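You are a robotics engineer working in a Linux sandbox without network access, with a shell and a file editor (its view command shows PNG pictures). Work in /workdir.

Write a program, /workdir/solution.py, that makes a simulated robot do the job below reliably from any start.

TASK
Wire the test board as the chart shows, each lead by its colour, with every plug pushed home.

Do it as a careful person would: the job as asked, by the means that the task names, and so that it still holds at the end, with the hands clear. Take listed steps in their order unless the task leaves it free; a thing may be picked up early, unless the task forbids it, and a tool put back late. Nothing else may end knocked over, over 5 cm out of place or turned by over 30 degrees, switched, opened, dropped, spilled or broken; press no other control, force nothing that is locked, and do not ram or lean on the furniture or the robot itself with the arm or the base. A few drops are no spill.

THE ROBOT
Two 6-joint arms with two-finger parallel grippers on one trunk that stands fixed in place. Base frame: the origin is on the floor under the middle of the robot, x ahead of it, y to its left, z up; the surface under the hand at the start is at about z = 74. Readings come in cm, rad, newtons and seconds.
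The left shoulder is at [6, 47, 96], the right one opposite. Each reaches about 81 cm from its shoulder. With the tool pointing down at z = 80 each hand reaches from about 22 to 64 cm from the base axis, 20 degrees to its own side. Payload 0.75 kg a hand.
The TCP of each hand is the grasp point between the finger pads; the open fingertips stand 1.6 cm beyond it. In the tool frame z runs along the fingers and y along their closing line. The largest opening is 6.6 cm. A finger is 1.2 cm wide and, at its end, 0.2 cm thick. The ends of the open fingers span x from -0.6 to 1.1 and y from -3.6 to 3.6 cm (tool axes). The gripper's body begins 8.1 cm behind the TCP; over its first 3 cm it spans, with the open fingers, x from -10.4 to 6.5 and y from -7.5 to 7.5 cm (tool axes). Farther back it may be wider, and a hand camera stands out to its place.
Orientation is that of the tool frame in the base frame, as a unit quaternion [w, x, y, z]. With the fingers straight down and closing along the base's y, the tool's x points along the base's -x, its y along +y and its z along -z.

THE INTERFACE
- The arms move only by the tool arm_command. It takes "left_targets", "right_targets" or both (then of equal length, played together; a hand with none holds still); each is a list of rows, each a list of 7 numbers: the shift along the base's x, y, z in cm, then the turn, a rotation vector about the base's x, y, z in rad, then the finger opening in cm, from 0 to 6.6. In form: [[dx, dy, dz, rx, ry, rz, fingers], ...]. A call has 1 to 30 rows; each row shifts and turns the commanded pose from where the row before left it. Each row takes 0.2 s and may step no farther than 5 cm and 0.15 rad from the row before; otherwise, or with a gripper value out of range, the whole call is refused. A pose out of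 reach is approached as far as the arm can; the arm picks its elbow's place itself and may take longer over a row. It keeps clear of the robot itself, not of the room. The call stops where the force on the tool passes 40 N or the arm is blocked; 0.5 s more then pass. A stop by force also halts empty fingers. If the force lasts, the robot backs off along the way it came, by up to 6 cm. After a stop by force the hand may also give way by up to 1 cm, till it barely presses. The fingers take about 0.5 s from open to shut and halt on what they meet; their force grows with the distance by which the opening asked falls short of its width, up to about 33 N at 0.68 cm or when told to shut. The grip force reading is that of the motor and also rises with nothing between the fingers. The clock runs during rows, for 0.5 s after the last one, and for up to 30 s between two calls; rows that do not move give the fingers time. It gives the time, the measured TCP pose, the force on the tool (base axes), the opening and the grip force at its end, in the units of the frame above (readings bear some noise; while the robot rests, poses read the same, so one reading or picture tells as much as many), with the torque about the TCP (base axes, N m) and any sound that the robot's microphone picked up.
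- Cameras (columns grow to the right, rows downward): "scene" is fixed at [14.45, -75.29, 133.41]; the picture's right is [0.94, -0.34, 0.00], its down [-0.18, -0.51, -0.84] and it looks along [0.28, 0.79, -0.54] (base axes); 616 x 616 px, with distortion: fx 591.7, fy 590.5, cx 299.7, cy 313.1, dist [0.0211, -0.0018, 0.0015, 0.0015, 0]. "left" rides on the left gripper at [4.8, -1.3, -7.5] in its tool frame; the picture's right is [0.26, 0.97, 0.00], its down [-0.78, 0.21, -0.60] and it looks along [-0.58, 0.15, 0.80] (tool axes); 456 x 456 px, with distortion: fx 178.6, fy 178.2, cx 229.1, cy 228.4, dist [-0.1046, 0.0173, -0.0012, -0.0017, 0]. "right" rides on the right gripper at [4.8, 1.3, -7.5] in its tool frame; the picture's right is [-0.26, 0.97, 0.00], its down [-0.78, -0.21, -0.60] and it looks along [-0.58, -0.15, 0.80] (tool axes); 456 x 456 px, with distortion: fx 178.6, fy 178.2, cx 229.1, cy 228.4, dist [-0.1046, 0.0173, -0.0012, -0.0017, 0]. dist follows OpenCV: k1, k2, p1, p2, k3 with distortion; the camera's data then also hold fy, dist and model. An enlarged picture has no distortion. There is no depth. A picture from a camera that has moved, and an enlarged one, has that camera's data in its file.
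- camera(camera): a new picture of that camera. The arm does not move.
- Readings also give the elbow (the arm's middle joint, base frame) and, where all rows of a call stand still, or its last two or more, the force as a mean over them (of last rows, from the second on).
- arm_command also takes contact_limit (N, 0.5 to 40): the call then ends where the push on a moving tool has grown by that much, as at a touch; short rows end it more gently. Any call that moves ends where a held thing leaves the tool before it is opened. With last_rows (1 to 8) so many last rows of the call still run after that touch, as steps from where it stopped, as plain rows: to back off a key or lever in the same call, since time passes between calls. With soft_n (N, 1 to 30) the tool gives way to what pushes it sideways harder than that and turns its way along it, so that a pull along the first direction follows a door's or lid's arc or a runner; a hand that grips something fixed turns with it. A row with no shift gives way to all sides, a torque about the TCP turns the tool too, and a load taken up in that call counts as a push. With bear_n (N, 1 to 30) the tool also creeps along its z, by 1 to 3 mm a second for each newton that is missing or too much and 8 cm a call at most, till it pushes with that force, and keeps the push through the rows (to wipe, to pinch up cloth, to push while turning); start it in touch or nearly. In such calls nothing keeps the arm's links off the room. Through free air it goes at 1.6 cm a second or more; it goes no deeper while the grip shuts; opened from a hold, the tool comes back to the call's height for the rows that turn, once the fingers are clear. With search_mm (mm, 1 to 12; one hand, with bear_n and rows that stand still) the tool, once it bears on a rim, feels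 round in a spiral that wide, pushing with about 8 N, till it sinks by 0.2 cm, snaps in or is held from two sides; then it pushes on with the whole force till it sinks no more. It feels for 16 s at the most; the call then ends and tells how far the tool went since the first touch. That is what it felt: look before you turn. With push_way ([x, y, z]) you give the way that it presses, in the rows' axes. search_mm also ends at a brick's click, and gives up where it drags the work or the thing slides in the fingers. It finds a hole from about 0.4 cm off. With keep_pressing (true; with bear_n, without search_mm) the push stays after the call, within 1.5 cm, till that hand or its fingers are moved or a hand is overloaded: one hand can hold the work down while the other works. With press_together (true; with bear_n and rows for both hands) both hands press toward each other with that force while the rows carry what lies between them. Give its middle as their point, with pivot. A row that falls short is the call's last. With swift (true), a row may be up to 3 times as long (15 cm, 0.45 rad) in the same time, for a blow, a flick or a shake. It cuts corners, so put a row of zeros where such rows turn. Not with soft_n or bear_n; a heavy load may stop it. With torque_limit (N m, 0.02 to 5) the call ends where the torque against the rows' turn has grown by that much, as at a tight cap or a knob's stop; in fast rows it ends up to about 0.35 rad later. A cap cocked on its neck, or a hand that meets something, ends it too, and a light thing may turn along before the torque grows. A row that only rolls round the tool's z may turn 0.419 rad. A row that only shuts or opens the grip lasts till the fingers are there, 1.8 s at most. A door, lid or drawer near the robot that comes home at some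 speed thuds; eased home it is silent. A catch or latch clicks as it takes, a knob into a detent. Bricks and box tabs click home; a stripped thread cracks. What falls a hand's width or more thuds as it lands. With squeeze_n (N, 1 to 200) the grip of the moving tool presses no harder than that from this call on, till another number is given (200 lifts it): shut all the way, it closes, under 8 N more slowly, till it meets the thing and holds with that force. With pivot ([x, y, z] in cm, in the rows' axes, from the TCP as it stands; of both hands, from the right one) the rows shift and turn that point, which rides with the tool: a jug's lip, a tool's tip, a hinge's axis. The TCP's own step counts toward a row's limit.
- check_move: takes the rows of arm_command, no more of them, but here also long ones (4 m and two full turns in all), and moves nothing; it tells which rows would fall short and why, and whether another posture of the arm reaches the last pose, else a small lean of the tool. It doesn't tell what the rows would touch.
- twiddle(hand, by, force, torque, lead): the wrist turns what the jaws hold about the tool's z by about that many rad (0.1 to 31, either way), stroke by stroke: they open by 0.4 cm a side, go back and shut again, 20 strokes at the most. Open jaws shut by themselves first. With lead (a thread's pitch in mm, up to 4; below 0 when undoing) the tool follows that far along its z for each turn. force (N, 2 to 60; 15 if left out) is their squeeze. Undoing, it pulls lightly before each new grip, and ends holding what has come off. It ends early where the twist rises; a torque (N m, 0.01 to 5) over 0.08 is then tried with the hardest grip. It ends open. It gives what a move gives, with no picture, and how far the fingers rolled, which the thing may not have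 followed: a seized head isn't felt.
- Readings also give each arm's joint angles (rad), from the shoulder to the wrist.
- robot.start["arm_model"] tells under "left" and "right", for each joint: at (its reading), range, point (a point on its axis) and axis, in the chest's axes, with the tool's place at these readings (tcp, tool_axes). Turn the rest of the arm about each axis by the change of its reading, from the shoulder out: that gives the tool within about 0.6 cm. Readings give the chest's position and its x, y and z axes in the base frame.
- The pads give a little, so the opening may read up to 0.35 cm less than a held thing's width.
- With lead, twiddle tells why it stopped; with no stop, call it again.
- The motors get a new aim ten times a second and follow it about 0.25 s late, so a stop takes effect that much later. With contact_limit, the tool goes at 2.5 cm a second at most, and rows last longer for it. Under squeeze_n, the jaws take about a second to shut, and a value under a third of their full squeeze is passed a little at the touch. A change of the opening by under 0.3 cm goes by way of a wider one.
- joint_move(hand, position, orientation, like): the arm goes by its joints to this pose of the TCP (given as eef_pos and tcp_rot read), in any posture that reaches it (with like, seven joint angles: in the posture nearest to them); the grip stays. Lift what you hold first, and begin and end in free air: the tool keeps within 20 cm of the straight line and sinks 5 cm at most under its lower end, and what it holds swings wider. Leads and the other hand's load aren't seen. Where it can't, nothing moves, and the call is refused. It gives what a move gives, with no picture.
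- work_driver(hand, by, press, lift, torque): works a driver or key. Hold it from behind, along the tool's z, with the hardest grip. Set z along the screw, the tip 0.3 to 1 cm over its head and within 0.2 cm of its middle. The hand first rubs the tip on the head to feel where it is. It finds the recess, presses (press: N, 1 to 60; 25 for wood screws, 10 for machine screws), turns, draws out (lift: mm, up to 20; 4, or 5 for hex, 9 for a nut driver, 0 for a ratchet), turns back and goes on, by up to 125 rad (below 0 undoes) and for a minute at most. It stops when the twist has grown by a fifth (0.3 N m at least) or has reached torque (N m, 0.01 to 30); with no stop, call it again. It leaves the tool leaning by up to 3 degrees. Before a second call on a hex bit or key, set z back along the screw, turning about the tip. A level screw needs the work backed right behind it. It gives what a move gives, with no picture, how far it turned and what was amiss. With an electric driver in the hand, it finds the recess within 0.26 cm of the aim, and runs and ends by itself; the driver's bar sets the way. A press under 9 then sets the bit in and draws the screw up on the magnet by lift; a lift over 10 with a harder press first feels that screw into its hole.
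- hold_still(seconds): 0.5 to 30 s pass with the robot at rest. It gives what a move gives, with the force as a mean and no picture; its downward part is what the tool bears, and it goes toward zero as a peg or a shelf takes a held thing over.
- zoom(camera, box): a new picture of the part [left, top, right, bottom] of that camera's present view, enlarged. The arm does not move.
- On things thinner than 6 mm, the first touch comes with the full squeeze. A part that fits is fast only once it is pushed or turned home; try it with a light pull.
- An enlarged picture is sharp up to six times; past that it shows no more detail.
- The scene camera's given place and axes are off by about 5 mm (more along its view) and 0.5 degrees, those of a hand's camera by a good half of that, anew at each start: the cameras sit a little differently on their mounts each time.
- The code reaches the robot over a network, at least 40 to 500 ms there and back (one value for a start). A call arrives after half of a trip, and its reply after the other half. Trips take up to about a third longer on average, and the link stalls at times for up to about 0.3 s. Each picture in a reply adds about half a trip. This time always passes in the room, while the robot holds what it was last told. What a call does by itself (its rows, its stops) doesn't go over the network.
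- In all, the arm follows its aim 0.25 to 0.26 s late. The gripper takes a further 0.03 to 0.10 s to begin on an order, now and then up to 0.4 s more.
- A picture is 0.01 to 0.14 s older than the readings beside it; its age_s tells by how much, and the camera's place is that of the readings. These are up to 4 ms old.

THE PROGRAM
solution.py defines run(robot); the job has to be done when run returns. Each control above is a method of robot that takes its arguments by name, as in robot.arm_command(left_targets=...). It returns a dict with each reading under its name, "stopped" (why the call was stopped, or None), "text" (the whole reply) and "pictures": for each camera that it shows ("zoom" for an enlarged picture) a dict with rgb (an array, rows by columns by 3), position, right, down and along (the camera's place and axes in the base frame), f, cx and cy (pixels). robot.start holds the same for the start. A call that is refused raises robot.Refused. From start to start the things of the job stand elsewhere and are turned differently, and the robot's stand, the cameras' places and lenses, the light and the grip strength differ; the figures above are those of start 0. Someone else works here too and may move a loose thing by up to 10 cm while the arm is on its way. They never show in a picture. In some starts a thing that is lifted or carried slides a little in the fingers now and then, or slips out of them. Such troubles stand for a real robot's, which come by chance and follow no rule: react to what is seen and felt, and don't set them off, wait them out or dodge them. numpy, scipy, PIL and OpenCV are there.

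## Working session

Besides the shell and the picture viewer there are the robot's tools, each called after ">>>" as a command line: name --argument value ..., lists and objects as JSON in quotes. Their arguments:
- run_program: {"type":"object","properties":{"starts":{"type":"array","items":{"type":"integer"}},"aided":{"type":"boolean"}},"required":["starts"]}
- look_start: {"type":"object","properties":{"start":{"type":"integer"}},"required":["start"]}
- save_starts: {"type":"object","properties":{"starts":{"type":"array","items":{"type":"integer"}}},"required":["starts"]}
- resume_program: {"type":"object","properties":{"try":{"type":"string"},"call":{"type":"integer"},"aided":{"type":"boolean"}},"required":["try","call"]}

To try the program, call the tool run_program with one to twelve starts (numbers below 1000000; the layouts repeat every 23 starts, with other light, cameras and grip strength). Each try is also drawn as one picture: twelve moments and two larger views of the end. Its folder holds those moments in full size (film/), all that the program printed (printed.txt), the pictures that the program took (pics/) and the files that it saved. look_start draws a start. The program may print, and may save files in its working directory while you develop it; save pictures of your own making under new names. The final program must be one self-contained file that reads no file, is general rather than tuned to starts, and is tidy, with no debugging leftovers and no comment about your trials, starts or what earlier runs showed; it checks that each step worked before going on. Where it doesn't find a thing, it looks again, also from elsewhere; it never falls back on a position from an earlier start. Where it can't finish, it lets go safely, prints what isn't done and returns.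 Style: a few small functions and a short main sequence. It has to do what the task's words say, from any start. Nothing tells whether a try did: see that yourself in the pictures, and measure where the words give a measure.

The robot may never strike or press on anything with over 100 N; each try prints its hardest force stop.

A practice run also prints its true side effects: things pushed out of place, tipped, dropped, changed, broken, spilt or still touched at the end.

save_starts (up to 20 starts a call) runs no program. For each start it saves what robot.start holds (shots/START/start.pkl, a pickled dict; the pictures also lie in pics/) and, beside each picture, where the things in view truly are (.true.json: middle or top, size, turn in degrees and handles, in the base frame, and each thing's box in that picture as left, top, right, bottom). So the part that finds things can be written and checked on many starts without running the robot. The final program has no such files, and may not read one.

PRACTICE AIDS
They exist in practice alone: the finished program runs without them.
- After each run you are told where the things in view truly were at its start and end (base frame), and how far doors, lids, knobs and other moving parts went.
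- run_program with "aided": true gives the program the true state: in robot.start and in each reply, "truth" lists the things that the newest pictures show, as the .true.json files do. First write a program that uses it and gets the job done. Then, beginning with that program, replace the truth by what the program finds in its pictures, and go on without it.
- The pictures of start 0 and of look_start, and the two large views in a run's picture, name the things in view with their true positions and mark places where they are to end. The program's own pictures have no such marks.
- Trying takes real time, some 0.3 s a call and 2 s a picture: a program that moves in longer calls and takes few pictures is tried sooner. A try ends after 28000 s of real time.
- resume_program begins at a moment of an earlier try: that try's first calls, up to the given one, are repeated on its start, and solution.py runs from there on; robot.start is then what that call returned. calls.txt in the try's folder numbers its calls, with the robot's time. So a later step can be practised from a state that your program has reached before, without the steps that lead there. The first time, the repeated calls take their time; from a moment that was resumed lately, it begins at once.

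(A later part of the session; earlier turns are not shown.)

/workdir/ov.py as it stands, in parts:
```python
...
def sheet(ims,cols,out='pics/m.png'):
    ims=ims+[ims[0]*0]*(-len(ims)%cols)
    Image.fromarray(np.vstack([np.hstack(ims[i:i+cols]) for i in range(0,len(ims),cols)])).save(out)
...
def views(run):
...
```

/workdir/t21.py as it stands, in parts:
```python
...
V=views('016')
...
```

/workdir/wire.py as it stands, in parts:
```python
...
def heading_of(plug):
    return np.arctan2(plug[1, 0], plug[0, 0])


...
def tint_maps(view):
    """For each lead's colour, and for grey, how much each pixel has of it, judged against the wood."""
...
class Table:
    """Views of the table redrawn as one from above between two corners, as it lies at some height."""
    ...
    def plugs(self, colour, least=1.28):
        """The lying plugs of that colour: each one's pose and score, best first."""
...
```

```bash
cd /workdir && sed -n 330,760p wire.py
```

```text
        """Points where one lead passes over another, so that the lower one's colour has a gap."""
        score, _ = self.match([(lower, 1, 0.6, 1.4, -1, 0.15), (lower, 1, -1.4, -0.6, -1, 0.15),
                               (lower, -1, -0.15, 0.15, -1, 0.15), (upper, 1, -0.15, 0.15, -1, 0.15)], np.arange(-90, 90, 10))
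        return self.points[score > 2.0]

    def mask(self, colour):
        """Where that lead lies; short pieces such as glints are left out."""
        mask = self.maps[colour] > 0.4
        _, labels, stats, _ = cv2.connectedComponentsWithStats(cv2.dilate(mask.astype(np.uint8), np.ones((7, 7))))
        return mask & (stats[labels, 2:4].max(2) > 6.5 / CELL)


def plug_edges(eye):
    """A plug's outlines as seen from eye, behind it, in its own frame: points, tangents and outward ways."""
    up, parts = unit(eye * [0, 1, 1]), []
    around = lambda angles: np.outer(np.cos(angles), up) + np.outer(np.sin(angles), np.cross(X, up))
    for s, radius, rounding, degrees in RIMS:
        out = around(np.radians(np.r_[degrees, -degrees]))
        middle, tangent = s * X + (radius - rounding) * out, np.cross(X, out)
        way = unit(np.cross(tangent, middle - eye))
        way *= np.sign(np.sum(way * out, 1))[:, None]
        parts.append((middle + rounding * way, tangent, way))
    for back, front, count in FLANKS:
        slope = (front[1] - back[1]) / (front[0] - back[0])
        s, radius = np.tile(np.linspace(back, front, count).T, 2)
        out = around(np.repeat([-1, 1], count) * np.arccos(np.clip((radius - slope * (s - eye[0])) / (eye @ up), -1, 1)))
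        parts.append((np.outer(s, X) + radius[:, None] * out, X + slope * out, out))
    return [np.vstack(column) for column in zip(*parts)]


def contrast(change):
    """The size of a change of log colours (first axis); a change of light alone counts less."""
    return np.linalg.norm(change - 0.6 * change.mean(0), axis=0)


def outline(view, T):
    """The pixels and normals of the outline of a plug with the pose T, and its points."""
    view = view.at(np.linalg.inv(T) @ view.T)
    points, tangents, ways = plug_edges(view.T[:3, 3])
    return (*view.across(points, tangents, ways), points)


def search_plug(view, level, guesses, reach):
    """The guessed poses, each shifted across the view by up to reach to where its outline meets most edges; best first."""
    half = cv2.GaussianBlur(cv2.pyrDown(level), (0, 0), 0.6)
    gx, gy = (np.moveaxis(cv2.Sobel(half, cv2.CV_32F, *d) / 8, 2, 0) for d in ((1, 0), (0, 1)))
    sizes = np.array([contrast(gx * np.cos(a) + gy * np.sin(a)) for a in np.arange(16) * np.pi / 16])
    sizes = np.maximum(sizes - 2 * np.roll(sizes, 8, 0), 0)
    depth = lambda T: (T[:3, 3] - view.T[:3, 3]) @ view.T[:3, 2]
    span = int(reach * view.f / depth(guesses[0]) / 2) + 1
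    maps = np.pad(sizes / (sizes + 0.02), [(0, 0), (span, span), (span, span)])
    found = []
    for T in guesses:
        at, normal, _ = outline(view, T)
        bins = np.rint(np.arctan2(normal[:, 1], normal[:, 0]) * 16 / np.pi).astype(int) % 16
        votes = np.zeros((2 * span + 1,) * 2)
        for b, (u, v) in zip(bins, np.rint(at / 2).astype(int)):
            if 0 <= u < half.shape[1] and 0 <= v < half.shape[0]:
                votes += maps[b, v:v + 2 * span + 1, u:u + 2 * span + 1]
        shift = 2 * (np.array(np.unravel_index(votes.argmax(), votes.shape))[::-1] - span)
        found.append((votes.max(), shifted(T, view.T[:3, :2] @ shift * depth(T) / view.f)))
    return [T for _, T in sorted(found, key=lambda f: -f[0])]


def fit_plug(view, guess, doubt):
    """A plug's pose by its outline, and the share of that which was met. doubt: of the guess's place, pitch and heading."""
    level = np.log(cv2.GaussianBlur(view.rgb.astype(np.float32), (0, 0), 1.0) + 12)
    placed = lambda step: guess @ pose(step[:3], turn(np.r_[0, step[3:]]))
    sight = unit(guess[:3, 3] - view.T[:3, 3]) @ guess[:3, :3]
    grid = lambda width, pace: pace * np.arange(-(2.5 * width // pace), 2.5 * width // pace + 1)
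    guesses = [placed(np.r_[far * sight, pitch, heading]) for far in grid(1 / np.linalg.norm(sight / doubt[:3]), 0.3)
               for pitch in grid(doubt[3], 0.035) for heading in grid(doubt[4], 0.035)]
    starts, fits = [], []
    for T in search_plug(view, level, guesses, 2.5 * max(doubt[:3])):
        off = np.linalg.inv(guess) @ T
        step = np.r_[off[:3, 3], -off[2, 0], off[1, 0]]
        if len(starts) < 5 and all(np.linalg.norm((step - start) / [0.4, 0.4, 0.4, 0.06, 0.06]) > 1 for start in starts):
            starts.append(step)
    for step in starts:
        for reach in (5, 3, 2):
            at, normal, points = outline(view, placed(step))
            found, rise = snap(level, at, normal, reach)
            ok = rise > 0.035
            seen = lambda step: view.at(np.linalg.inv(placed(step)) @ view.T)
            misfit = lambda step: np.sum((seen(step).project(points[ok]) - found[ok]) * normal[ok], 1)
            step = robust_fit(misfit, step, 0.15 * reach + 0.3, np.diag(2 / np.array(doubt))).x
        fits.append((placed(step), np.sum(np.abs(misfit(step)) < 1.2) / len(points)))
    return max(fits, key=lambda fit: fit[1])


def track_plug(view, guess, doubt):
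    """Fit a plug near its guessed pose; a pose far from that is taken only if it fits clearly better."""
    near = fit_plug(view, guess, doubt)
    far = fit_plug(view, guess, np.maximum(doubt, [0.45, 0.3, 0.3, 0.1, 0.02])) if near[1] < 0.65 else near
    trace('keep', view, guess, doubt, (far if far[1] > near[1] + 0.08 else near)[0], near[1], far[1])
    return far if far[1] > near[1] + 0.08 else near


# ---------------------------------------------------------------- arms

class Arm:
    """One arm. Its poses are true ones in the board's frame; its errors are learnt from pictures of the board."""

    JOINTS = [0, 1, 3, 4, 5, 6]
    USUAL = np.radians([35, 35, 90, -20, 45, 50])
    STIFFNESS = 100 * np.array([145, 195, 500, 77, 115, 30])
    GUESS = np.r_[np.zeros(6), 55, 0, 74, np.zeros(6)]
    DOUBT = np.r_[[0.06] * 6, 10, 10, 0.5, [0.25] * 3, [0.005] * 3]
    SCATTER = np.diag(np.r_[[0.15] * 3, [0.006] * 3]) ** 2

    def __init__(self, robot, name):
        self.robot, self.name, self.side = robot, name, 1 if name == 'left' else -1
        self.model, self.chest = robot.start['arm_model'][name], np.array(robot.start['chest position'])
        self.shoulder = self.chest + self.model['point'][0]
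        self.heard, self.held, self.roll, self.parked = '', None, 0, False
        self.forget()
        self.take(robot.start)
        self.aim, self.opening = self.read, WIDE_OPEN

    def forget(self):
        self.errors, self.spread, self.sightings = self.GUESS, np.diag(self.DOUBT ** 2), []

    def take(self, reply):
        self.read = pose(reply[self.name + '_eef_pos'], Rotation.from_quat(np.roll(reply[self.name + '_tcp_rot'], -1)).as_matrix())
        self.angles = np.array(reply[self.name + '_joint angles'])[self.JOINTS]
        self.gap, self.force = reply[self.name + '_finger_gap'], np.array(reply[self.name + '_wrist_force'])
        self.heard += str(reply.get('heard') or '')

    def chain(self, angles):
        """The hand's displacement from the model's posture, and each joint's point and axis."""
        T, points, axes = np.eye(4), [], []
        for j, angle in zip(self.JOINTS, angles):
            points.append(T[:3, :3] @ (self.chest + self.model['point'][j]) + T[:3, 3])
            axes.append(unit(T[:3, :3] @ self.model['axis'][j]))
            R = turn(axes[-1] * (angle - self.model['at'][j]))
            T = pose(points[-1] - R @ points[-1], R) @ T
        return T, np.array(points), np.array(axes)

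    def jacobian(self, angles, place):
        _, points, axes = self.chain(angles)
        return np.vstack([np.cross(axes, place - points).T, axes.T])

    def to_board(self, angles):
        """The transform from what the motors read at these angles to the truth in the board's frame."""
        return shifted(self.chain(angles + self.errors[:6])[0] @ np.linalg.inv(self.chain(angles)[0]), -self.errors[6:9])

    @property
    def here(self):
        return self.to_board(self.angles) @ self.read

    def camera(self, angles, read):
        """The camera's pose by the error model, and how it changes with the errors."""
        T = self.to_board(angles) @ read @ pose(self.errors[9:12], turn(self.errors[12:]))
        joints = self.jacobian(angles + self.errors[:6], T[:3, 3] + self.errors[6:9])
        return T, np.hstack([joints, -np.eye(6, 3), np.kron(np.eye(2), T[:3, :3])])

    def learn(self, read, seen, evidence):
        """Add a sighting of the board and fit the errors to all of them."""
        self.sightings.append((self.angles, read, seen, np.linalg.solve(np.eye(6) + evidence @ self.SCATTER, evidence)))
        for _ in range(2):
            H, g = np.diag(self.DOUBT ** -2), (self.GUESS - self.errors) * self.DOUBT ** -2
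            for angles, read, seen, weight in self.sightings:
                T, A = self.camera(angles, read)
                miss = step_between(T, seen)
                weight = weight / (1 + miss @ weight @ miss / 30) if len(self.sightings) > 4 else weight
                H, g = H + A.T @ weight @ A, g + A.T @ weight @ miss
            self.spread = np.linalg.inv(H)
            self.errors = self.errors + self.spread @ g

    def look(self, box):
        """A picture, placed by the error model, and the inverse root of that place's spread."""
        view = View(self.robot.zoom(camera=self.name, box=box)['pictures']['zoom'])
        view.read = view.T
        view.T, A = self.camera(self.angles, view.read)
        return view, np.linalg.inv(np.linalg.cholesky(A @ self.spread @ A.T + self.SCATTER))

    def send(self, rows):
        try:
            reply = self.robot.arm_command(**{self.name + '_targets': [[float(v) for v in row] for row in rows]})
        except self.robot.Refused as refusal:
            raise Trouble(f'the {self.name} arm refused a move: {refusal}')
        self.take(reply)
        self.parked = False
        if reply['stopped'] or 'out of reach' in reply['text']:
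            self.aim = self.read
            raise Trouble(f'the {self.name} arm stopped: {reply["stopped"] or "out of reach"}')

    def play(self, aims, opening=None):
        """Send the commanded pose through these poses, a row each."""
        self.opening = self.opening if opening is None else opening
        for first in range(0, len(aims), 30):
            part = aims[first:first + 30]
            self.send([[*step_between(a, b), self.opening] for a, b in zip([self.aim] + part, part)])
            self.aim = part[-1]
        if self.held is not None and self.gap < 1:
            raise Trouble('the plug slipped out of the fingers')

    def line(self, start, goal, pace):
        step = step_between(start, goal)
        count = int(np.ceil(max(np.linalg.norm(step[:3]) / pace, np.linalg.norm(step[3:]) / 0.1, 1)))
        return [nudged(start, step * (i + 1) / count) for i in range(count)]

    def solve(self, goal):
        """The joint readings at which the hand truly has the pose goal, and the pose that is read there."""
        angles, tool = self.USUAL, np.linalg.inv(self.chain(self.angles)[0]) @ self.read
        scale = np.r_[1, 1, 1, 30, 30, 30] ** 2
        for _ in range(20):
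            T = self.chain(angles)[0] @ tool
            J = self.jacobian(angles, T[:3, 3])
            step = np.linalg.solve((J.T * scale) @ J + np.eye(6), (J.T * scale) @ step_between(T, shifted(goal, self.errors[6:9])))
            angles = angles + step * min(1, 0.3 / np.abs(step).max())
            angles[2] = max(angles[2], 0.3)
            if np.abs(step).max() < 1e-3:
                break
        angles = angles - self.errors[:6]
        return angles, np.linalg.inv(self.to_board(angles)) @ goal

    def ease(self, goal):
        """By how many degrees the elbow stays off full stretch and the wrist off its dead point at this pose."""
        _, _, elbow, twist, bend, roll = self.solve(goal)[0]
        return np.degrees(min(elbow - 0.7, bend * np.cos(twist + 0.65) - 0.2, 2.7 - abs(roll)))

    def reaches(self, *goals):
        """Whether the robot expects to get through these poses."""
        aims = [self.aim] + [self.solve(goal)[1] for goal in goals]
        rows = [[*step_between(a, b).tolist(), self.opening] for a, b in zip(aims, aims[1:])]
        return 'every row is in reach' in self.robot.check_move(**{self.name + '_targets': rows})['text']

    def move(self, *goals, opening=None):
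        """Go through these poses in straight lines."""
        aims = [self.aim]
        for goal in goals:
            aims += self.line(aims[-1], self.solve(goal)[1], 2.5)
        self.play(aims[1:], opening)

    def creep(self, goal, pace=0.4):
        """Shift the command by what is missing to goal. That is exact while the joints keep their way, despite friction."""
        self.play(self.line(self.aim, nudged(self.aim, step_between(self.read, self.solve(goal)[1])), pace))
        trace('creep', self.name, step_between(goal, self.here), np.round(np.degrees(self.angles)).astype(int).tolist())

    def grip(self, opening):
        """Bring the fingers gently to this opening."""
        self.opening = opening
        self.send([[0] * 6 + [min(gap, WIDE_OPEN)] for gap in [*np.linspace(self.gap, max(opening, 0.7), 7)[1:], opening, opening]])


# ---------------------------------------------------------------- finding things

def sight_board(arm):
    """Take a picture, find the board in it and learn from that. Tells how many edge points were met."""
    view, prior = arm.look(WIDE)
    steps = [np.zeros(6)] if arm.sightings else match_sockets(view, prior)
    if not steps:
        return 0
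    seen, evidence, met = max((fit_board(view, prior, step) for step in steps), key=lambda fit: len(fit[2]))
    trace('sight', arm.name, len(met), step_between(view.T, seen))
    if len(met) >= (60 if arm.sightings else 170):
        arm.learn(view.read, seen, evidence)
    return len(met)


def calibrate(arm):
    """Find the board, then learn the arm's errors from views all over its working space."""
    s = arm.side
    park(arm.other)
    for x, y, z, tilt in [(37, 11, 96, 37), (34, 6, 95, 42), (38, 14, 93, 33), (32, 10, 99, 40)]:
        arm.forget()
        arm.play(arm.line(arm.aim, pose([x, y * s, z], stance(tilt)), 3), WIDE_OPEN)
        sight_board(arm)
        for x, y, z, tilt, heading, roll in TOUR:
            if not arm.sightings:
                break
            arm.move(pose([x, y * s, z], stance(tilt, heading * s, roll * s)))
            if sight_board(arm) < 170 and len(arm.sightings) <= 2:
                break
        if len(arm.sightings) >= len(TOUR) - 1:
            return
    raise Trouble(f'the {arm.name} hand does not find the board')


def survey(arms, viewpoint):
    """The whole table, each half as its arm sees it from above."""
    x, y, z, tilt, heading = SURVEYS[viewpoint % len(SURVEYS)]
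    views = []
    for arm in sorted(arms, key=lambda arm: arm.parked):
        park(arm.other)
        arm.move(pose([x, y * arm.side, z], stance(tilt, heading * arm.side)), opening=WIDE_OPEN)
        views.append(arm.look(HIGH)[0])
    return Table(views, (-37, -48), (-1, 48), 0.6)


def clutter(cables, plug, length, inner, outer):
    """The area of leads in two strips beside a lying plug."""
    along, aside = np.abs((cables - plug[:2, 3]) @ plug[:2, :2]).T
    return np.sum((along < length) & (aside >= inner) & (aside < outer)) * (2 * CELL) ** 2


def see_held(arm, view, doubt):
    """Find the plug between the fingers."""
    plug, share = track_plug(view, arm.here @ arm.held, doubt)
    held = np.linalg.inv(arm.here) @ plug
    trace('held', round(share, 2), held[:3, 3], round(np.degrees(np.arcsin(held[2, 0])), 1), 'pitch', round(-np.degrees(np.arcsin(plug[2, 0])), 1))
    if share < 0.35:
        raise Trouble('the plug is not seen between the fingers')
    arm.held = held


# ---------------------------------------------------------------- handling plugs

def hand_for(plug, held, roll, back=0.0):
    """The hand's pose for a plug's pose, rolled about the plug (degrees) and drawn back along the fingers."""
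    return plug @ pose(np.zeros(3), turn(np.radians(roll) * X)) @ np.linalg.inv(held) @ pose(-back * Z, np.eye(3))


def comfort(arm, hand, enough=8):
    """Below zero where the arm cannot take this pose near the table or the gripper would touch the board or the stand."""
    corners = BODY @ hand[:3, :3].T + hand[:3, 3]
    off_board = np.all((corners[:, 0] < -1) | (corners[:, 2] > 13.3))
    off_stand = hand[0] @ [0, 0, -8, 1] + arm.errors[6] > 24.2 - 0.2 * hand[2, 3]
    return min(arm.ease(hand), enough) if off_board and off_stand else -99


def choose_grasp(arm, plug):
    """The best way to take a lying plug: its pose in the hand and the roll, or None."""
    grasps = [(pose(GRIP, stance(tilt).T), roll) for tilt in TILTS for roll in (0, 10, -10)]
    best = max(grasps, key=lambda grasp: comfort(arm, hand_for(plug, *grasp)))
    return best if comfort(arm, hand_for(plug, *best)) >= 0 else None


def park(arm):
    if not arm.parked:
        arm.play(arm.line(arm.aim, pose([28, 30 * arm.side, 100], stance(0)), 3))
        arm.parked = True


def pick(arm, colour, plug, held, roll):
    """Take a lying plug by its body and lift it."""
    park(arm.other)
    hover = hand_for(plug, held, roll, 5)
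    arm.move(shifted(hover, 7 * Z), hover, opening=OPEN)
    near = Table([arm.look(NEAR)[0]], plug[:2, 3] - 6, plug[:2, 3] + 6, PLUG_R).plugs(colour)
    near = [p for p, _ in near if np.linalg.norm(p[:3, 3] - plug[:3, 3]) < 2.5 and p[:3, 0] @ plug[:3, 0] > 0.9]
    if not near:
        raise Trouble(f'the {colour} plug has moved')
    plug = near[0]
    for back in (3.4, 2.1):
        arm.creep(hand_for(plug, held, roll, back))
        seen, share = track_plug(arm.look(CLOSE)[0], plug, [0.4, 0.3, 0.2, 0.012, 0.05])
        trace('lying', round(share, 2), step_between(plug, seen), seen[:3, 3])
        if share > 0.4:
            plug = pose(seen[:3, 3], turn(heading_of(seen) * Z) @ turn(-np.arcsin(seen[2, 0]) * Y))
    for back in (0.9, 0):
        arm.creep(hand_for(plug, held, roll, back))
    arm.grip(0)
    trace('gripped', arm.gap, step_between(hand_for(plug, held, roll), arm.here))
    if not 1.15 < arm.gap < 1.6:
        raise Trouble(f'the fingers did not close on the {colour} plug alone')
    arm.held, arm.roll = held, roll
    plug = shifted(plug, 3 * Z - 3.5 * plug[:3, 0])
    arm.creep(hand_for(plug, held, roll), pace=1)
    see_held(arm, arm.look(CLOSE)[0], [0.3, 0.15, 0.2, 0.02, 0.015])
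    arm.move(hand_for(pose([min(plug[0, 3], -9), plug[1, 3], CARRY], plug[:3, :3]), held, roll))


def lay_down(arm, plug, roll):
    """Put the held plug on the table, let go and rise."""
    at = lambda height: hand_for(shifted(plug, height * Z), arm.held, roll)
    arm.move(at(CARRY - PLUG_R), at(3.5))
    for height in (2, 1, 0.35):
        arm.creep(at(height))
    let_go(arm)


def let_go(arm):
    """Open the fingers and draw them back and up."""
    arm.held = None
    arm.grip(OPEN)
    arm.creep(arm.here @ pose(-3.5 * Z, np.eye(3)), pace=1)
    rise(arm)


def rise(arm):
    x, y, z = arm.here[:3, 3]
    arm.move(pose([min(x, -9), y, max(z, 15)], arm.here[:3, :3]))


def push(arm):
    """Press the held plug ahead, harder step by step while it yields, then ease off. Tells how far it went."""
    way = arm.to_board(arm.angles)[:3, :3].T @ X
    depths, strain, went = [arm.read[:3, 3] @ way], np.zeros(6), 0
    idle = arm.force @ way
    while len(depths) <= 9 and 'snap' not in arm.heard and np.linalg.norm(arm.force) < 30:
        J = arm.jacobian(arm.angles, arm.read[:3, 3])
        step = J @ (J.T @ np.r_[2.8 * way, 0, 0, 0] / arm.STIFFNESS)
        arm.play(arm.line(arm.aim, nudged(arm.aim, step + np.r_[went * way, 0, 0, 0]), 0.2))
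        strain += step
        depths.append(arm.read[:3, 3] @ way)
        went = min(depths[-1] - depths[-2], 0.25)
        trace('push', round(depths[-1] - depths[0], 2), round(idle - arm.force @ way, 1), arm.heard)
        if len(depths) > 4 and depths[-1] - depths[-4] < 0.19:
            break
    arm.play(arm.line(arm.aim, nudged(arm.aim, -0.85 * strain), 0.4))
    return depths[-1] - depths[0]


def insert(arm, name):
    """Bring the held plug before a socket, line it up by sight and push it home."""
    hole = socket(name)
    at = lambda back, up, roll: hand_for(pose(hole + [-TIP - back, 0, up], np.eye(3)), arm.held, roll)
    arm.roll = roll = max([0, -10, 10, -17, 17, -24, 24, -31, 31], key=lambda roll: comfort(arm, at(-TRAVEL, 0, roll), 10))
    if comfort(arm, at(-TRAVEL, 0, roll)) < 0:
        raise Trouble('the plug has turned in the fingers')
    trace('insert', name, roll, arm.ease(at(-1, 0, roll)))
    for lift in (0, 0, 0.12, -0.12):
        arm.move(at(6, CARRY - SOCKET_Z, roll), at(4.6, 1, roll))
        for back in (3.4, 2.5, 1.7):
            arm.creep(at(back, lift, roll))
            view = arm.look(CLOSE)[0]
            see_held(arm, view, [0.1, 0.1, 0.1, 0.02, 0.01])
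            seen, share = fit_socket(view, name, hole)
            trace('hole', round(share, 2), seen - socket(name))
            if share > 0.5:
                hole = seen
        arm.heard = ''
        for back in (0.9, 0.35, -0.15):
            arm.creep(at(back, lift, roll), pace=0.15)
        trace('tip', (arm.here @ arm.held)[:3] @ [TIP, 0, 0, 1] - hole)
        went = push(arm)
        trace('pushed', arm.heard, (arm.here @ arm.held)[:3] @ [TIP, 0, 0, 1] - hole)
        if 'snap' in arm.heard:
            return
```

```bash
cd /workdir && sed -n 760,1250p wire.py
```

```text
            return
        arm.creep(at(2, lift, roll))
        if went > 0.6 and lift:
            break
    raise Trouble(f'the plug does not go into {name}')


def seated(arm, home, hand):
    """Whether a plug is seen at its pose home, on a first or a second look; hand is the pose that pushed it there."""
    park(arm.other)
    above = hand @ pose(-3.5 * Z, np.eye(3))
    for path in ([[-4, 0, 6], [0, 0, 1]], [[-1.5, 0, 0.5]]):
        arm.move(*(shifted(above, shift) for shift in path), opening=OPEN)
        view = arm.look(CLOSE)[0]
        plug, share = track_plug(view, home, [0.2, 0.2, 0.2, 0.03, 0.04])
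        sight, off = plug[:3, 3] - view.T[:3, 3], home[:3, 3] - plug[:3, 3]
        good = share > 0.35 and off[0] - off[2] * sight[0] / sight[2] < 0.5
        trace('seated', 'x', round(share, 2), np.r_[off[2] * sight[0] / sight[2] - off[0], step_between(home, plug)[:3]])
        if good:
            break
    rise(arm)
    return good


def recover(arms, trouble):
    """After a mishap, lay down what is held and get the hands clear."""
    print(trouble)
    trace('TROUBLE', str(trouble))
    for arm in arms:
        try:
            if arm.held is not None and arm.gap > 1:
                x, y, _ = (arm.here @ arm.held)[:3, 3]
                arm.creep(shifted(arm.here, -np.clip(x + 8, 0, 7) * X))
                lay_down(arm, lying(min(x, -13), y, 0), arm.roll / 2)
            elif arm.here[2, 3] < 12:
                let_go(arm)
            elif arm.opening == 0:
                arm.move(pose([-22, arm.here[1, 3], 5], arm.here[:3, :3]))
                let_go(arm)
        except Trouble:
            arm.held = None
            with contextlib.suppress(Trouble):
                arm.play(arm.line(arm.aim, shifted(arm.read, [-4, 0, 12]), 2), OPEN)


# ---------------------------------------------------------------- handling cables

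def tips_at(arm, place, axes):
    """The hand's pose with its fingertips at place, leaning toward or away from the shoulder if its reach needs that."""
    away = unit((place + arm.errors[6:9] - arm.shoulder) * [1, 1, 0])
    leans = [turn(np.radians(angle) * np.cross(away, Z)) @ axes for angle in sorted(range(-30, 41, 5), key=abs)]
    return max((pose(place - FINGER * axes[:, 2], axes) for axes in leans), key=lambda hand: comfort(arm, hand, 5))


def along_cable(arm, spot):
    """The hand's heading for closing across the cable at spot."""
    return arm.side * (10 - (10 - arm.side * np.degrees(spot[2])) % 180)


def pinch_pose(spot, axes, height):
    """The hand's pose over a spot on a cable, with the lowest corner of its fingertips at that height."""
    return pose([*spot[:2], height + np.abs(axes[2, :2]) @ [0.5, PINCH / 2]] - FINGER * axes[:, 2], axes)


def pinch_path(arm, spot, axes, height):
    over = pose([-22, arm.side * max(arm.side * spot[1], 8), 22], stance(0, -60 * arm.side))
    return over, pinch_pose(spot, axes, 12), pinch_pose(spot, axes, height)


def choose_pinch(lead, spots, worth):
    """The best of these spots on a lead that an arm reaches, its own arm if it can: the arm, the spot, tilt and roll."""
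    worth = worth - sum(2 * (np.linalg.norm(spots[:, :2] - miss, axis=1) < 1.5) for miss in lead.misses)
    order = np.argsort(-worth)[::4]
    leans = sorted(itertools.product((0, 8, -8, 16, -16), (0, 7, -7)), key=lambda lean: abs(lean[0]) + 1.5 * abs(lean[1]))
    for losses, arm in itertools.product([(0, 1.5), (1.5, 4), (4, 30)], lead.arms):
        for (tilt, roll), i in itertools.product(leans, [i for i in order if losses[0] <= worth.max() - worth[i] < losses[1]]):
            path = pinch_path(arm, spots[i], stance(tilt, along_cable(arm, spots[i]), roll), -0.8)
            if all(comfort(arm, hand) > 1 for hand in path[1:]):
                park(arm.other)
                if arm.reaches(*path, shifted(path[-1], [-0.5, 0, -0.8])):
                    return arm, spots[i], tilt, roll
    raise Trouble(f'the {lead.colour} lead lies out of reach')


def touch_down(arm, hand):
    """Lower the fingertips to the table, which is about where hand has them, and take the load off them."""
    idle = arm.force[2]
    arm.creep(hand)
    for _ in range(3):
        if arm.force[2] < idle + 4:
            arm.play([shifted(arm.aim, -0.2 * Z)])
    trace('touched', arm.force[2] - idle, (arm.here @ [0, 0, FINGER, 1])[2])
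    arm.play([shifted(arm.aim, np.clip(arm.force[2] - idle, 0, 20) / 35 * Z)])
    trace('eased', arm.force[2] - idle, (arm.here @ [0, 0, FINGER, 1])[2])


def pinch(arm, lead, spot, axes):
    """Take a lying cable between the fingertips and raise it a little."""
    lead.misses.append(spot[:2])
    arm.move(*pinch_path(arm, spot, axes, 5.5), opening=PINCH)
    near = Table([arm.look(NEAR)[0]], spot[:2] - 5, spot[:2] + 5, 0.25).stretches(lead.colour)
    near = near[(np.linalg.norm(near[:, :2] - spot[:2], axis=1) < 2) & (np.abs(np.cos(near[:, 2] - spot[2])) > 0.8)]
    if not len(near):
        raise Trouble(f'the {lead.colour} lead has moved')
    spot = near[np.linalg.norm(near[:, :2] - spot[:2], axis=1).argmin()]
    for height in (3, 1.6, 0.7):
        arm.creep(pinch_pose(spot, axes, height))
    touch_down(arm, pinch_pose(spot, axes, 0.05))
    arm.grip(0)
    trace('pinched', arm.name, spot, 0, arm.gap, arm.force)
    if not 0.1 < arm.gap < 0.5:
        raise Trouble(f'the fingers did not close on the {lead.colour} cable alone')
    arm.move(pinch_pose(spot, axes, 8))
    lead.misses.clear()


def trail(arm, axes, touch, end, length):
    """Let what hangs by length from the fingers come down at touch, draw its top to end and let go."""
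    path = []
    for angle in np.radians([90, 70, 50, 30, 15, 0]):
        place = np.r_[touch + np.cos(angle) * (end - touch), 1.5 + (length - 1.5) * np.sin(angle) + 4 * (not path)]
        path.append(tips_at(arm, place, turn(-0.02 * length * np.sin(angle) * Y) @ axes))
    arm.move(path[0])
    arm.robot.hold_still(seconds=2)
    trace('hanging', arm.gap)
    if arm.gap < 0.1:
        raise Trouble('the cable slipped out of the fingers')
    arm.move(*path[1:])
    arm.grip(PINCH)
    arm.move(shifted(path[-1], 12 * Z))


# ---------------------------------------------------------------- the job

class Lead:
    """A lead, the sockets that still wait for it and what is known of how it lies."""

    def __init__(self, colour, arms):
        self.colour, self.lane, self.empty = colour, LANES[colour], list(WIRING[colour])
        self.arms = arms if self.lane > 0 else arms[::-1]
        self.arm, self.seats, self.misses = self.arms[0], {}, []
        self.tries = self.moves = self.handled = 0

    def find(self, table):
        """Note where it lies and its loose plugs, the outer one first."""
        self.points = table.points[::2, ::2][table.mask(self.colour)[::2, ::2]]
        found = table.plugs(self.colour)[:len(self.empty)] if self.empty else []
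        self.plugs = sorted((plug for plug, _ in found), key=lambda plug: -self.arm.side * plug[1] @ [-8, 0, 0, 1])
        trace('survey', '', self.colour, [np.round(p[:2, 3], 1).tolist() + [round(np.degrees(heading_of(p))), round(float(sc), 2)] for p, sc in found])

    @property
    def loose(self):
        return len(self.empty) == 2

    def in_lane(self):
        return len(self.plugs) == 2 and all(abs(plug[1, 3] - self.lane) < 9.5 for plug in self.plugs)

    def twisted(self):
        """Whether the two halves of a loose lead meet between its plugs and its middle."""
        ends = np.array([plug[:2, 3] for plug in self.plugs])
        middle = self.points[self.from_ends(self.points).argmax()]
        way = unit(ends.mean(0) - middle)
        along, aside = np.array([way, [way[1], -way[0]]]) @ (self.points - middle).T
        slices = [aside[np.abs(along - at) < 0.9] for at in np.arange(3, np.min((ends - middle) @ way) - 4.5)]
        trace('widths', [round(float(np.ptp(across)), 1) for across in slices if len(across)])
        return any(np.ptp(across) < 2 for across in slices if len(across))

    def handy(self, leads):
        """For each loose plug, whether its arm can take it, with room for the fingers."""
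        cables = np.vstack([lead.points for lead in leads])
        taken = np.array([SOCKETS[name] for lead in leads for name in WIRING[lead.colour] if name not in lead.empty])
        roomy = lambda plug: clutter(cables, plug, 1.2, 1.1, 1.7) < 0.6 and (plug[0, 3] < -7 or np.all(np.abs(taken - plug[1, 3]) > 2.8))
        trace('handy', self.colour, [(clutter(cables, plug, 1.2, 1.1, 1.7), bool(roomy(plug)), choose_grasp(self.arm, plug) is not None) for plug in self.plugs])
        return [bool(roomy(plug) and choose_grasp(self.arm, plug)) for plug in self.plugs]

    def lies_well(self, leads):
        """Whether a loose lead can be plugged in as it lies; less is asked of one that has been laid several times."""
        if len(self.plugs) < 2:
            return False
        outer, inner = self.handy(leads)
        return (inner or outer and self.moves > 2) and not self.twisted() and not any(map(self.may_lie_under, leads))

    def may_lie_under(self, other):
        if other is self or other.handled < self.handled or not len(other.points):
            return False
        return np.sum(cKDTree(other.points).query(self.points)[0] < 0.5) > 5

    def from_ends(self, points):
        """How far these points lie from its plugs, or else from the board."""
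        return np.min([np.linalg.norm(points[:, :2] - plug[:2, 3], axis=1) for plug in self.plugs] or [-points[:, 0]], 0)

    def burden(self, table, other):
        """Whether the other lead passes over the middle of this one and would ride along on it."""
        if other is self or not other.loose or not len(self.points):
            return False
        return np.any(self.from_ends(table.passes(other.colour, self.colour)) > self.from_ends(self.points).max() - 6)


def landing(arm, lead, leads):
    """Where a hanging lead is to touch down and its middle to end: as near its lane as arm gets, clear of the others."""
    others = [other for other in leads if other is not lead and len(other.points)]
    cables = np.vstack([np.empty((0, 2))] + [other.points for other in others])
    bends = np.vstack([np.empty((0, 2))] + [other.points[other.points[:, 0] < other.points[:, 0].min() + 4] for other in others if other.loose])
    own = arm is lead.arm
    splay = arm.side * max(abs(lead.lane) - 17, 0)
    ideal = np.array([[-5, lead.lane + 0.2 * splay], [-27.5 + 0.15 * abs(splay), lead.lane - 0.8 * splay]] if own else
                     [[-6, 7 * arm.side], [-27.5, -2 * arm.side]])

    def cost(ends):
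        heading = np.arctan2(*(ends[0] - ends[1])[::-1])
        whole, plugs = lying(*ends.mean(0), heading), lying(-8, ends[0, 1], heading)
        astray = 0.1 * np.abs(ends - ideal).sum() + own * 2 * abs(heading - splay / 23)
        return astray + clutter(bends, whole, 14, 0, 7) + 0.1 * clutter(cables, whole, 14, 0, 7) + own * 0.6 * clutter(cables, plugs, 5, 0, 7)

    return min((ideal + arm.side * np.array([[0, a], [0, b]]) for a in range(-2, 5, 2) for b in range(-6, 7, 2)), key=cost)


def lay_out(lead, leads, table):
    """Lift a loose lead clear by the middle of its cable and lay it in or toward its lane, plugs ahead."""
    spots = table.stretches(lead.colour)
    if not len(spots):
        raise Trouble(f'the {lead.colour} lead is not in sight')
    arm, spot, tilt, roll = choose_pinch(lead, spots, lead.from_ends(spots))
    touch, end = landing(arm, lead, leads)
    trace('layout', arm.name, lead.colour, spot, tilt, roll, touch[1], end[1])
    axes = stance(tilt, along_cable(arm, spot), roll)
    pinch(arm, lead, spot, axes)
    arm.move(tips_at(arm, np.array([-22, arm.side * max(arm.side * spot[1], 3), 29]), axes))
    trail(arm, stance(tilt, np.degrees(np.arctan2(*(touch - end)[::-1])) - 90 * arm.side), touch, end, 23.5)


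def draw_out(lead, leads, table, plug, reach):
    """Lift an awkward plug by the cable, about reach behind it, and lay it on a clear place, pointing at the board."""
    spots, cables = table.stretches(lead.colour), np.vstack([each.points for each in leads])
    off = np.linalg.norm(spots[:, :2] - plug[:2] @ [-reach, 0, 0, 1], axis=1)
    if not np.any(off < 4):
        raise Trouble(f'the cable behind the {lead.colour} plug is not in sight')
    arm, spot, tilt, roll = choose_pinch(lead, spots[off < 4], -off[off < 4])
    ys = lead.arm.side * (np.arange(3, 24) if arm is lead.arm else np.arange(-3, 1))
    y = min(ys, key=lambda y: clutter(cables, lying(-13, y, 0), 4, 0, 3) + 0.05 * abs(y - plug[1, 3]))
    trace('drawout', arm.name, lead.colour, spot, tilt, y)
    axes = stance(tilt, along_cable(arm, spot), roll)
    pinch(arm, lead, spot, axes)
    arm.move(tips_at(arm, np.array([min(spot[0], -14), arm.side * max(arm.side * spot[1], 0), reach + 7]), axes))
    forward = (plug[:2, 3] - spot[:2]) @ axes[:2, 0] < 0
    trail(arm, stance(tilt, 0 if forward else -170 * arm.side), np.array([-15.5 + reach / 2, y]), np.array([-16.5 - reach / 2, y]), reach + 2)


def plug_in(lead, which):
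    """Take the lead's outer (0) or inner (1) loose plug to its socket on that side."""
    arm, plug, name = lead.arm, lead.plugs[which], lead.empty[which]
    trace('chosen', plug[:2, 3], name)
    pick(arm, lead.colour, plug, *choose_grasp(arm, plug))
    insert(arm, name)
    lead.seats[lead.empty.pop(which)] = arm.here @ arm.held, arm.here
    lead.tries = lead.moves = 0
    let_go(arm)


def advance(leads, table, step):
    """Do what is next: first bring the loose leads to their lanes, then plug them in, laying anew what lies badly."""
    for lead in leads:
        lead.find(table)
    waiting = [lead for lead in leads if lead.empty and lead.tries < TRIES]
    astray = [lead for lead in waiting if lead.loose and not lead.in_lane() and lead.moves < 4]
    lead = min(astray, key=lambda lead: (lead.moves, -abs(lead.lane))) if astray else waiting[0]
    lead.tries += 1
    trace('state', lead.colour, lead.moves, bool(astray), [o.colour for o in leads if lead.may_lie_under(o)])
    handy, bold = lead.handy(leads), lead.tries % 3 == 0
    if lead.loose and (astray or not lead.plugs or lead.moves < 5 and not lead.lies_well(leads)):
        lead = next((other for other in waiting if other.moves < 3 and lead.burden(table, other) and not other.burden(table, lead)), lead)
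        lay_out(lead, leads, table)
        lead.moves += 1
    elif any(handy):
        plug_in(lead, handy.index(True))
    elif lead.plugs and bold and choose_grasp(lead.arm, lead.plugs[0]):
        plug_in(lead, 0)
    elif lead.plugs:
        draw_out(lead, leads, table, lead.plugs[0], 7)
    elif bold:  # a plug that is nowhere on the table hangs in its socket or lies at the board's foot
        draw_out(lead, leads, table, lying(-3, SOCKETS[lead.empty[0]], 0), 12)
    else:
        raise Trouble(f'no loose {lead.colour} plug is in sight')
    lead.handled = step


def wire(arms, leads):
    """Work in rounds, each ending with a look at every plug, until all are seen home or nothing more can be done."""
    steps = itertools.count(1)
    for _ in range(3):
        mishaps = 0
        while any(lead.empty and lead.tries < TRIES for lead in leads) and mishaps < 2 * TRIES:
            try:
                advance(leads, survey(arms, mishaps), next(steps))
                mishaps = 0
            except Trouble as trouble:
                mishaps += 1
                recover(arms, trouble)
        for lead in leads:
            lead.empty = [name for name in WIRING[lead.colour] if name not in lead.seats or not seated(lead.arm, *lead.seats[name])]
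            lead.tries = lead.moves = 0
        if not any(lead.empty for lead in leads):
            return


def run(robot):
    arms = left, right = Arm(robot, 'left'), Arm(robot, 'right')
    left.other, right.other = right, left
    leads = [Lead(colour, arms) for colour in WIRING]
    try:
        for arm in arms:
            calibrate(arm)
        wire(arms, leads)
    except Trouble as trouble:
        recover(arms, trouble)
    for arm in arms:
        with contextlib.suppress(Trouble):
            park(arm)
    missing = [name for lead in leads for name in lead.empty]
    print(f'Not plugged in: {", ".join(missing)}' if missing else 'All plugs are home.')
```

```bash
cd /workdir && cat t25.py t24.py ov.py devsol.py faultsol.py build.py res.py; ls runs 2>/dev/null | tail -5; ls
```

```text
from ov import *
from wire import *
import wire,re,sys
from multiprocessing import Pool
def job(d):
    cv2.setNumThreads(1)
    run=d.split('/')[1]; V=views(run); T=open(d+'/notes.txt').read(); out=[]; cross=[]; prev=None
    for m in re.finditer(r'\[(\d+)\|\d+\|\d+\] state (\w+)',T):
        n=int(m[1]); vs=[V[k] for k in sorted(k for k in V if k<=n)[-2:]]
        if prev and n-prev<12: prev=n; continue
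        prev=n
        t=Table(vs,(-37,-48),(-1,48),0.6); c=m[2]
        tr=np.array([np.array(x['centre'])-vs[0].arm.errors[6:9] for v in vs for x in v.truth or [] if c+' plug' in x['name']]).reshape(-1,3)
        for p,sc in t.plugs(c,0.9):
            ok=len(tr) and np.any((np.linalg.norm(tr[:,:2]-p[:2,3],axis=1)<2.6)&(tr[:,2]<3))
            out.append((run,n,c,bool(ok),round(float(sc),2),p[:2,3].round().tolist(),round(np.degrees(heading_of(p)))))
    return out
if __name__=='__main__':
    R=[r for o in Pool(2).map(job,sorted(glob.glob('runs/028*'))) for r in o]
    print(len(R)); print('true low',[r[0][9:]+str(r[1:3]+r[4:]) for r in R if r[3] and r[4]<1.3])
    F=sorted([r for r in R if not r[3]],key=lambda r:-r[4]); print(len(F),np.histogram([r[4] for r in F],[.9,1,1.1,1.2,1.28,2])[0])
    for r in F[:25]: print(r)
from ov import *
from wire import *
import wire,re,sys
from multiprocessing import Pool
old=wire.tint_maps
def make(sig,lim,lo,hi):
  def new(view):
    maps=old(view)
    level = np.log(cv2.GaussianBlur(view.rgb.astype(np.float32), (0, 0), 0.6) + 8)
    chroma = level[..., [0, 2]] - level[..., [1]]
    wood = np.all(np.abs(chroma - [0.18, -0.38]) < 0.22, axis=2) & (level[..., 1] > 3.9)
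    light = level[..., 1] - np.median(level[..., 1][wood])
    ramp = lambda v, lo, hi: np.clip((v - lo) / (hi - lo), 0, 1).astype(np.float32)
    shade=cv2.GaussianBlur(light*maps['wood'],(0,0),sig)/(cv2.GaussianBlur(maps['wood'],(0,0),sig)+0.02)
    maps['white']=maps['grey']*ramp(light-np.clip(shade,lim,0),lo,hi)
    return maps
  return new
VAR=[old,make(15,-1,-0.35,0.05),make(15,-1,-0.25,0.15),make(30,-1,-0.3,0.1)]
def job(d):
    cv2.setNumThreads(1)
    run=d.split('/')[1]; V=views(run+'/'[:0]) if 0 else views(run); T=open(d+'/notes.txt').read(); out=[]
    for m in re.finditer(r'\[(\d+)\|\d+\|\d+\] chosen \[(.*?)\] (LAMP|3)\n',T):
        n=int(m[1]); p=np.array(m[2].split(),float); k=min(k for k in V if k>n)
        if V[k].box!=NEAR or (out and n-out[-1][1]<13 and len(out)>2): continue
        row=[]
        for f in VAR:
            wire.tint_maps=f; sc=[(s,np.linalg.norm(q[:2,3]-p)) for q,s in Table([V[k]],p-6,p+6,PLUG_R).plugs('white') if np.linalg.norm(q[:2,3]-p)<2.5]
            row.append(sc[0][0] if sc else 0)
        out.append((run,n,np.round(row,2)))
    return out
if __name__=='__main__':
    ds=sorted(glob.glob('runs/028*')+[d for d in glob.glob('runs/02[135]*') if not any(e!=d and e.startswith(d) for e in glob.glob('runs/*'))])
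    R=[r for o in Pool(4).map(job,ds) for r in o]
    A=np.array([r[2] for r in R]); print(len(A),'missed',(A==0).sum(0),'p5',np.percentile(A,5,axis=0),'p20',np.percentile(A,20,axis=0),'median',np.median(A,0))
    for r in R:
        if r[2].min()<1.45: print(r)
import numpy as np, cv2
from PIL import Image
def overlay(view,points,found,mis,k=1.4,crop=None,text=''):
    im=cv2.resize(np.clip(255*(view.rgb/255.)**0.7,0,255).astype(np.uint8),None,fx=k,fy=k)
    P=lambda p:tuple(((p+.5)*k*16-8).astype(int).tolist())
    if points is not None:
        for p in view.project(points): cv2.circle(im,P(p),14,(0,255,255),-1,cv2.LINE_AA,4)
    for p,m in zip(found,mis): cv2.circle(im,P(p),12,(255,255,0) if abs(m)<1.5 else (255,0,0),-1,cv2.LINE_AA,4)
    im=np.ascontiguousarray(im[::-1,::-1])
    if crop: im=np.ascontiguousarray(im[int(crop[1]*k):int(crop[3]*k),int(crop[0]*k):int(crop[2]*k)])
    cv2.putText(im,text,(3,14),0,0.5,(255,255,255),1)
    return im
def sheet(ims,cols,out='pics/m.png'):
    ims=ims+[ims[0]*0]*(-len(ims)%cols)
    Image.fromarray(np.vstack([np.hstack(ims[i:i+cols]) for i in range(0,len(ims),cols)])).save(out)
import pickle, glob, json, wire
def views(run):
    d=glob.glob(f'runs/{run}*')[0]
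    log=pickle.load(open(d+'/log.pkl','rb')); st=pickle.load(open(d+'/states.pkl','rb'))
    Z=[l for l in log if l[1]=='zoom']; F=sorted(glob.glob(d+'/pics/*zoom.png'),key=lambda f:int(f.split('/')[-1].split('_')[0]))[-len(Z):]
    out={}
    for (n,_,kw,r),f in zip(Z,F):
        j=json.load(open(f.replace('.png','.json'))); j['rgb']=np.array(Image.open(f).convert('RGB'))
        A=wire.Arm.__new__(wire.Arm); A.__dict__.update([s for s in st[n-1] if s['name']==kw['camera']][0])
        v=wire.View(j); v.read=v.T; v.T,J=A.camera(A.angles,v.read)
        v.prior=np.linalg.inv(np.linalg.cholesky(J@A.spread@J.T+A.SCATTER)); v.arm=A; v.box=kw['box']; v.file=f; v.truth=r.get('truth')
        out[n]=v
    return out
import sys; sys.path.insert(0,'/workdir')
import wire as W, dev
def run(robot):
    robot=dev.Spy(robot,W)
    try: W.run(robot)
    finally: robot.save()
import sys; sys.path.insert(0,'/workdir')
import wire as W, dev
def run(robot):
    robot=dev.Spy(robot,W); dev.inject(robot,W,plugs=4,cables=2,p=0.03,q=0.035)
    try: W.run(robot)
    finally: robot.save()
import ast,re
src=open('wire.py').read(); tree=ast.parse(src); lines=src.split('\n'); drop=set()
for node in ast.walk(tree):
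    if isinstance(node,ast.FunctionDef) and node.name=='trace': drop|=set(range(node.lineno,node.end_lineno+3))
    if isinstance(node,ast.Expr) and isinstance(node.value,ast.Call) and getattr(node.value.func,'id','')=='trace': drop|=set(range(node.lineno,node.end_lineno+1))
out='\n'.join(l for i,l in enumerate(lines,1) if i not in drop)
assert 'trace' not in out
compile(out,'solution.py','exec')
open('solution.py','w').write(out); print(len(out.split('\n')),'lines')
import sys; sys.path.insert(0,'/workdir')
import wire as W, dev, itertools
def go(robot,run,n,empty,moves=0,only=None,steps=8):
    robot=dev.Spy(robot,W); arms=tuple(robot.restore(run,n))
    try:
        leads=[W.Lead(c,arms) for c in W.WIRING]
        for l in leads:
            l.empty=list(empty.get(l.colour,[])); l.moves=moves
            if l.empty: l.handled=0.5
        mis=0
        for step in range(1,steps+1):
            if not any(l.empty for l in leads): break
            try: W.advance(leads,W.survey(arms,mis),step); mis=0
            except W.Trouble as t: mis+=1; W.recover(arms,t)
        W.survey(arms,0)
    finally: robot.save()
028_start40
028_start41
028_start43
028_start44
028_start45
__pycache__
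build.py
cal14.pkl
cal3.pkl
cov.py
dev.py
devsol.py
faultsol.py
geo.py
gm.py
gm2.py
items.pkl
kin0.py
last.py
lay.py
lib0.py
mont.py
mv.py
off.py
oor.py
ov.py
pics
plug0.py
reach2.py
res.py
rp.py
runs
sh.py
shots
solution.py
solution_v4.py
start0
sv.py
t1.py
t10.py
t11.py
t12.py
t13.py
t14.py
t15.py
t16.py
t17.py
t18.py
t19.py
t2.py
t20.py
t21.py
t22.py
t23.py
t24.py
t25.py
t3.py
t4.py
t5.py
t6.py
t7.py
t8.py
t9.py
t_ortho.py
t_sock.py
tp.py
vis0.py
wire.py
wire_v0.py
wire_v1.py
wire_v2.py
wire_v3.py
wire_v4.py
wire_v5.py
wire_v6.py
```

```bash
cd /workdir && cat > t26.py <<'E'
from ov import *
from wire import *
import wire,re,sys
from multiprocessing import Pool
def job(d):
    cv2.setNumThreads(1)
    run=d.split('/')[1]; V=views(run); T=open(d+'/notes.txt').read(); out=[]; prev=None
    ns=[int(m[1]) for m in re.finditer(r'\[(\d+)\|\d+\|\d+\] state (\w+)',T)]
    for n in ns[::max(1,len(ns)//3)]:
        vs=[V[k] for k in sorted(k for k in V if k<=n)[-2:]]
        t=Table(vs,(-37,-48),(-1,48),0.6); c='white'
        tr=np.array([np.array(x['centre'])-vs[0].arm.errors[6:9] for v in vs for x in v.truth or [] if c+' plug' in x['name']]).reshape(-1,3)
        for p,sc in t.plugs(c,1.1):
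            ok=len(tr) and np.any((np.linalg.norm(tr[:,:2]-p[:2,3],axis=1)<2.6)&(tr[:,2]<3))
            out.append((run,n,bool(ok),round(float(sc),2),p[:2,3].round().tolist(),round(np.degrees(heading_of(p)))))
    return out
if __name__=='__main__':
    R=[r for o in Pool(2).map(job,sorted(glob.glob('runs/028*'))) for r in o]
    print(len(R),'true',np.sort([r[3] for r in R if r[2]])[:8])
    F=sorted([r for r in R if not r[2]],key=lambda r:-r[3])
    for r in F[:10]: print(r)
E
time python t26.py
```

```text
476 true [1.1  1.1  1.1  1.1  1.11 1.11 1.11 1.12]
('028_start43', 396, False, 1.53, [-35.0, 33.0], 70)
('028_start39', 991, False, 1.52, [-36.0, 31.0], -90)
('028_start29', 521, False, 1.51, [-35.0, 33.0], 70)
('028_start34', 708, False, 1.51, [-35.0, 44.0], 65)
('028_start39', 528, False, 1.51, [-36.0, 33.0], -95)
('028_start39', 786, False, 1.51, [-36.0, 36.0], -90)
('028_start44', 666, False, 1.51, [-35.0, 43.0], 65)
('028_start24', 208, False, 1.5, [-35.0, 33.0], 70)
('028_start40', 549, False, 1.5, [-36.0, 33.0], -90)
('028_start44', 222, False, 1.5, [-36.0, 29.0], -95)
real	1m5.674s
user	2m2.094s
sys	0m1.625s
```

```bash
cd /workdir && cat > t27.py <<'E'
from ov import *
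from wire import *
V=views('028_start43'); vs=[V[k] for k in sorted(k for k in V if k<=396)[-2:]]
v=[x for x in vs if x.arm.name=='left'][0]
m=tint_maps(v)
g=lambda a:np.repeat((a*255).astype(np.uint8)[...,None],3,2)
sheet([v.rgb[::-1,::-1],g(m['white'])[::-1,::-1],g(m['wood'])[::-1,::-1]],3)
print(v.rgb.shape)
E
python t27.py
```

```text
(456, 456, 3)
```

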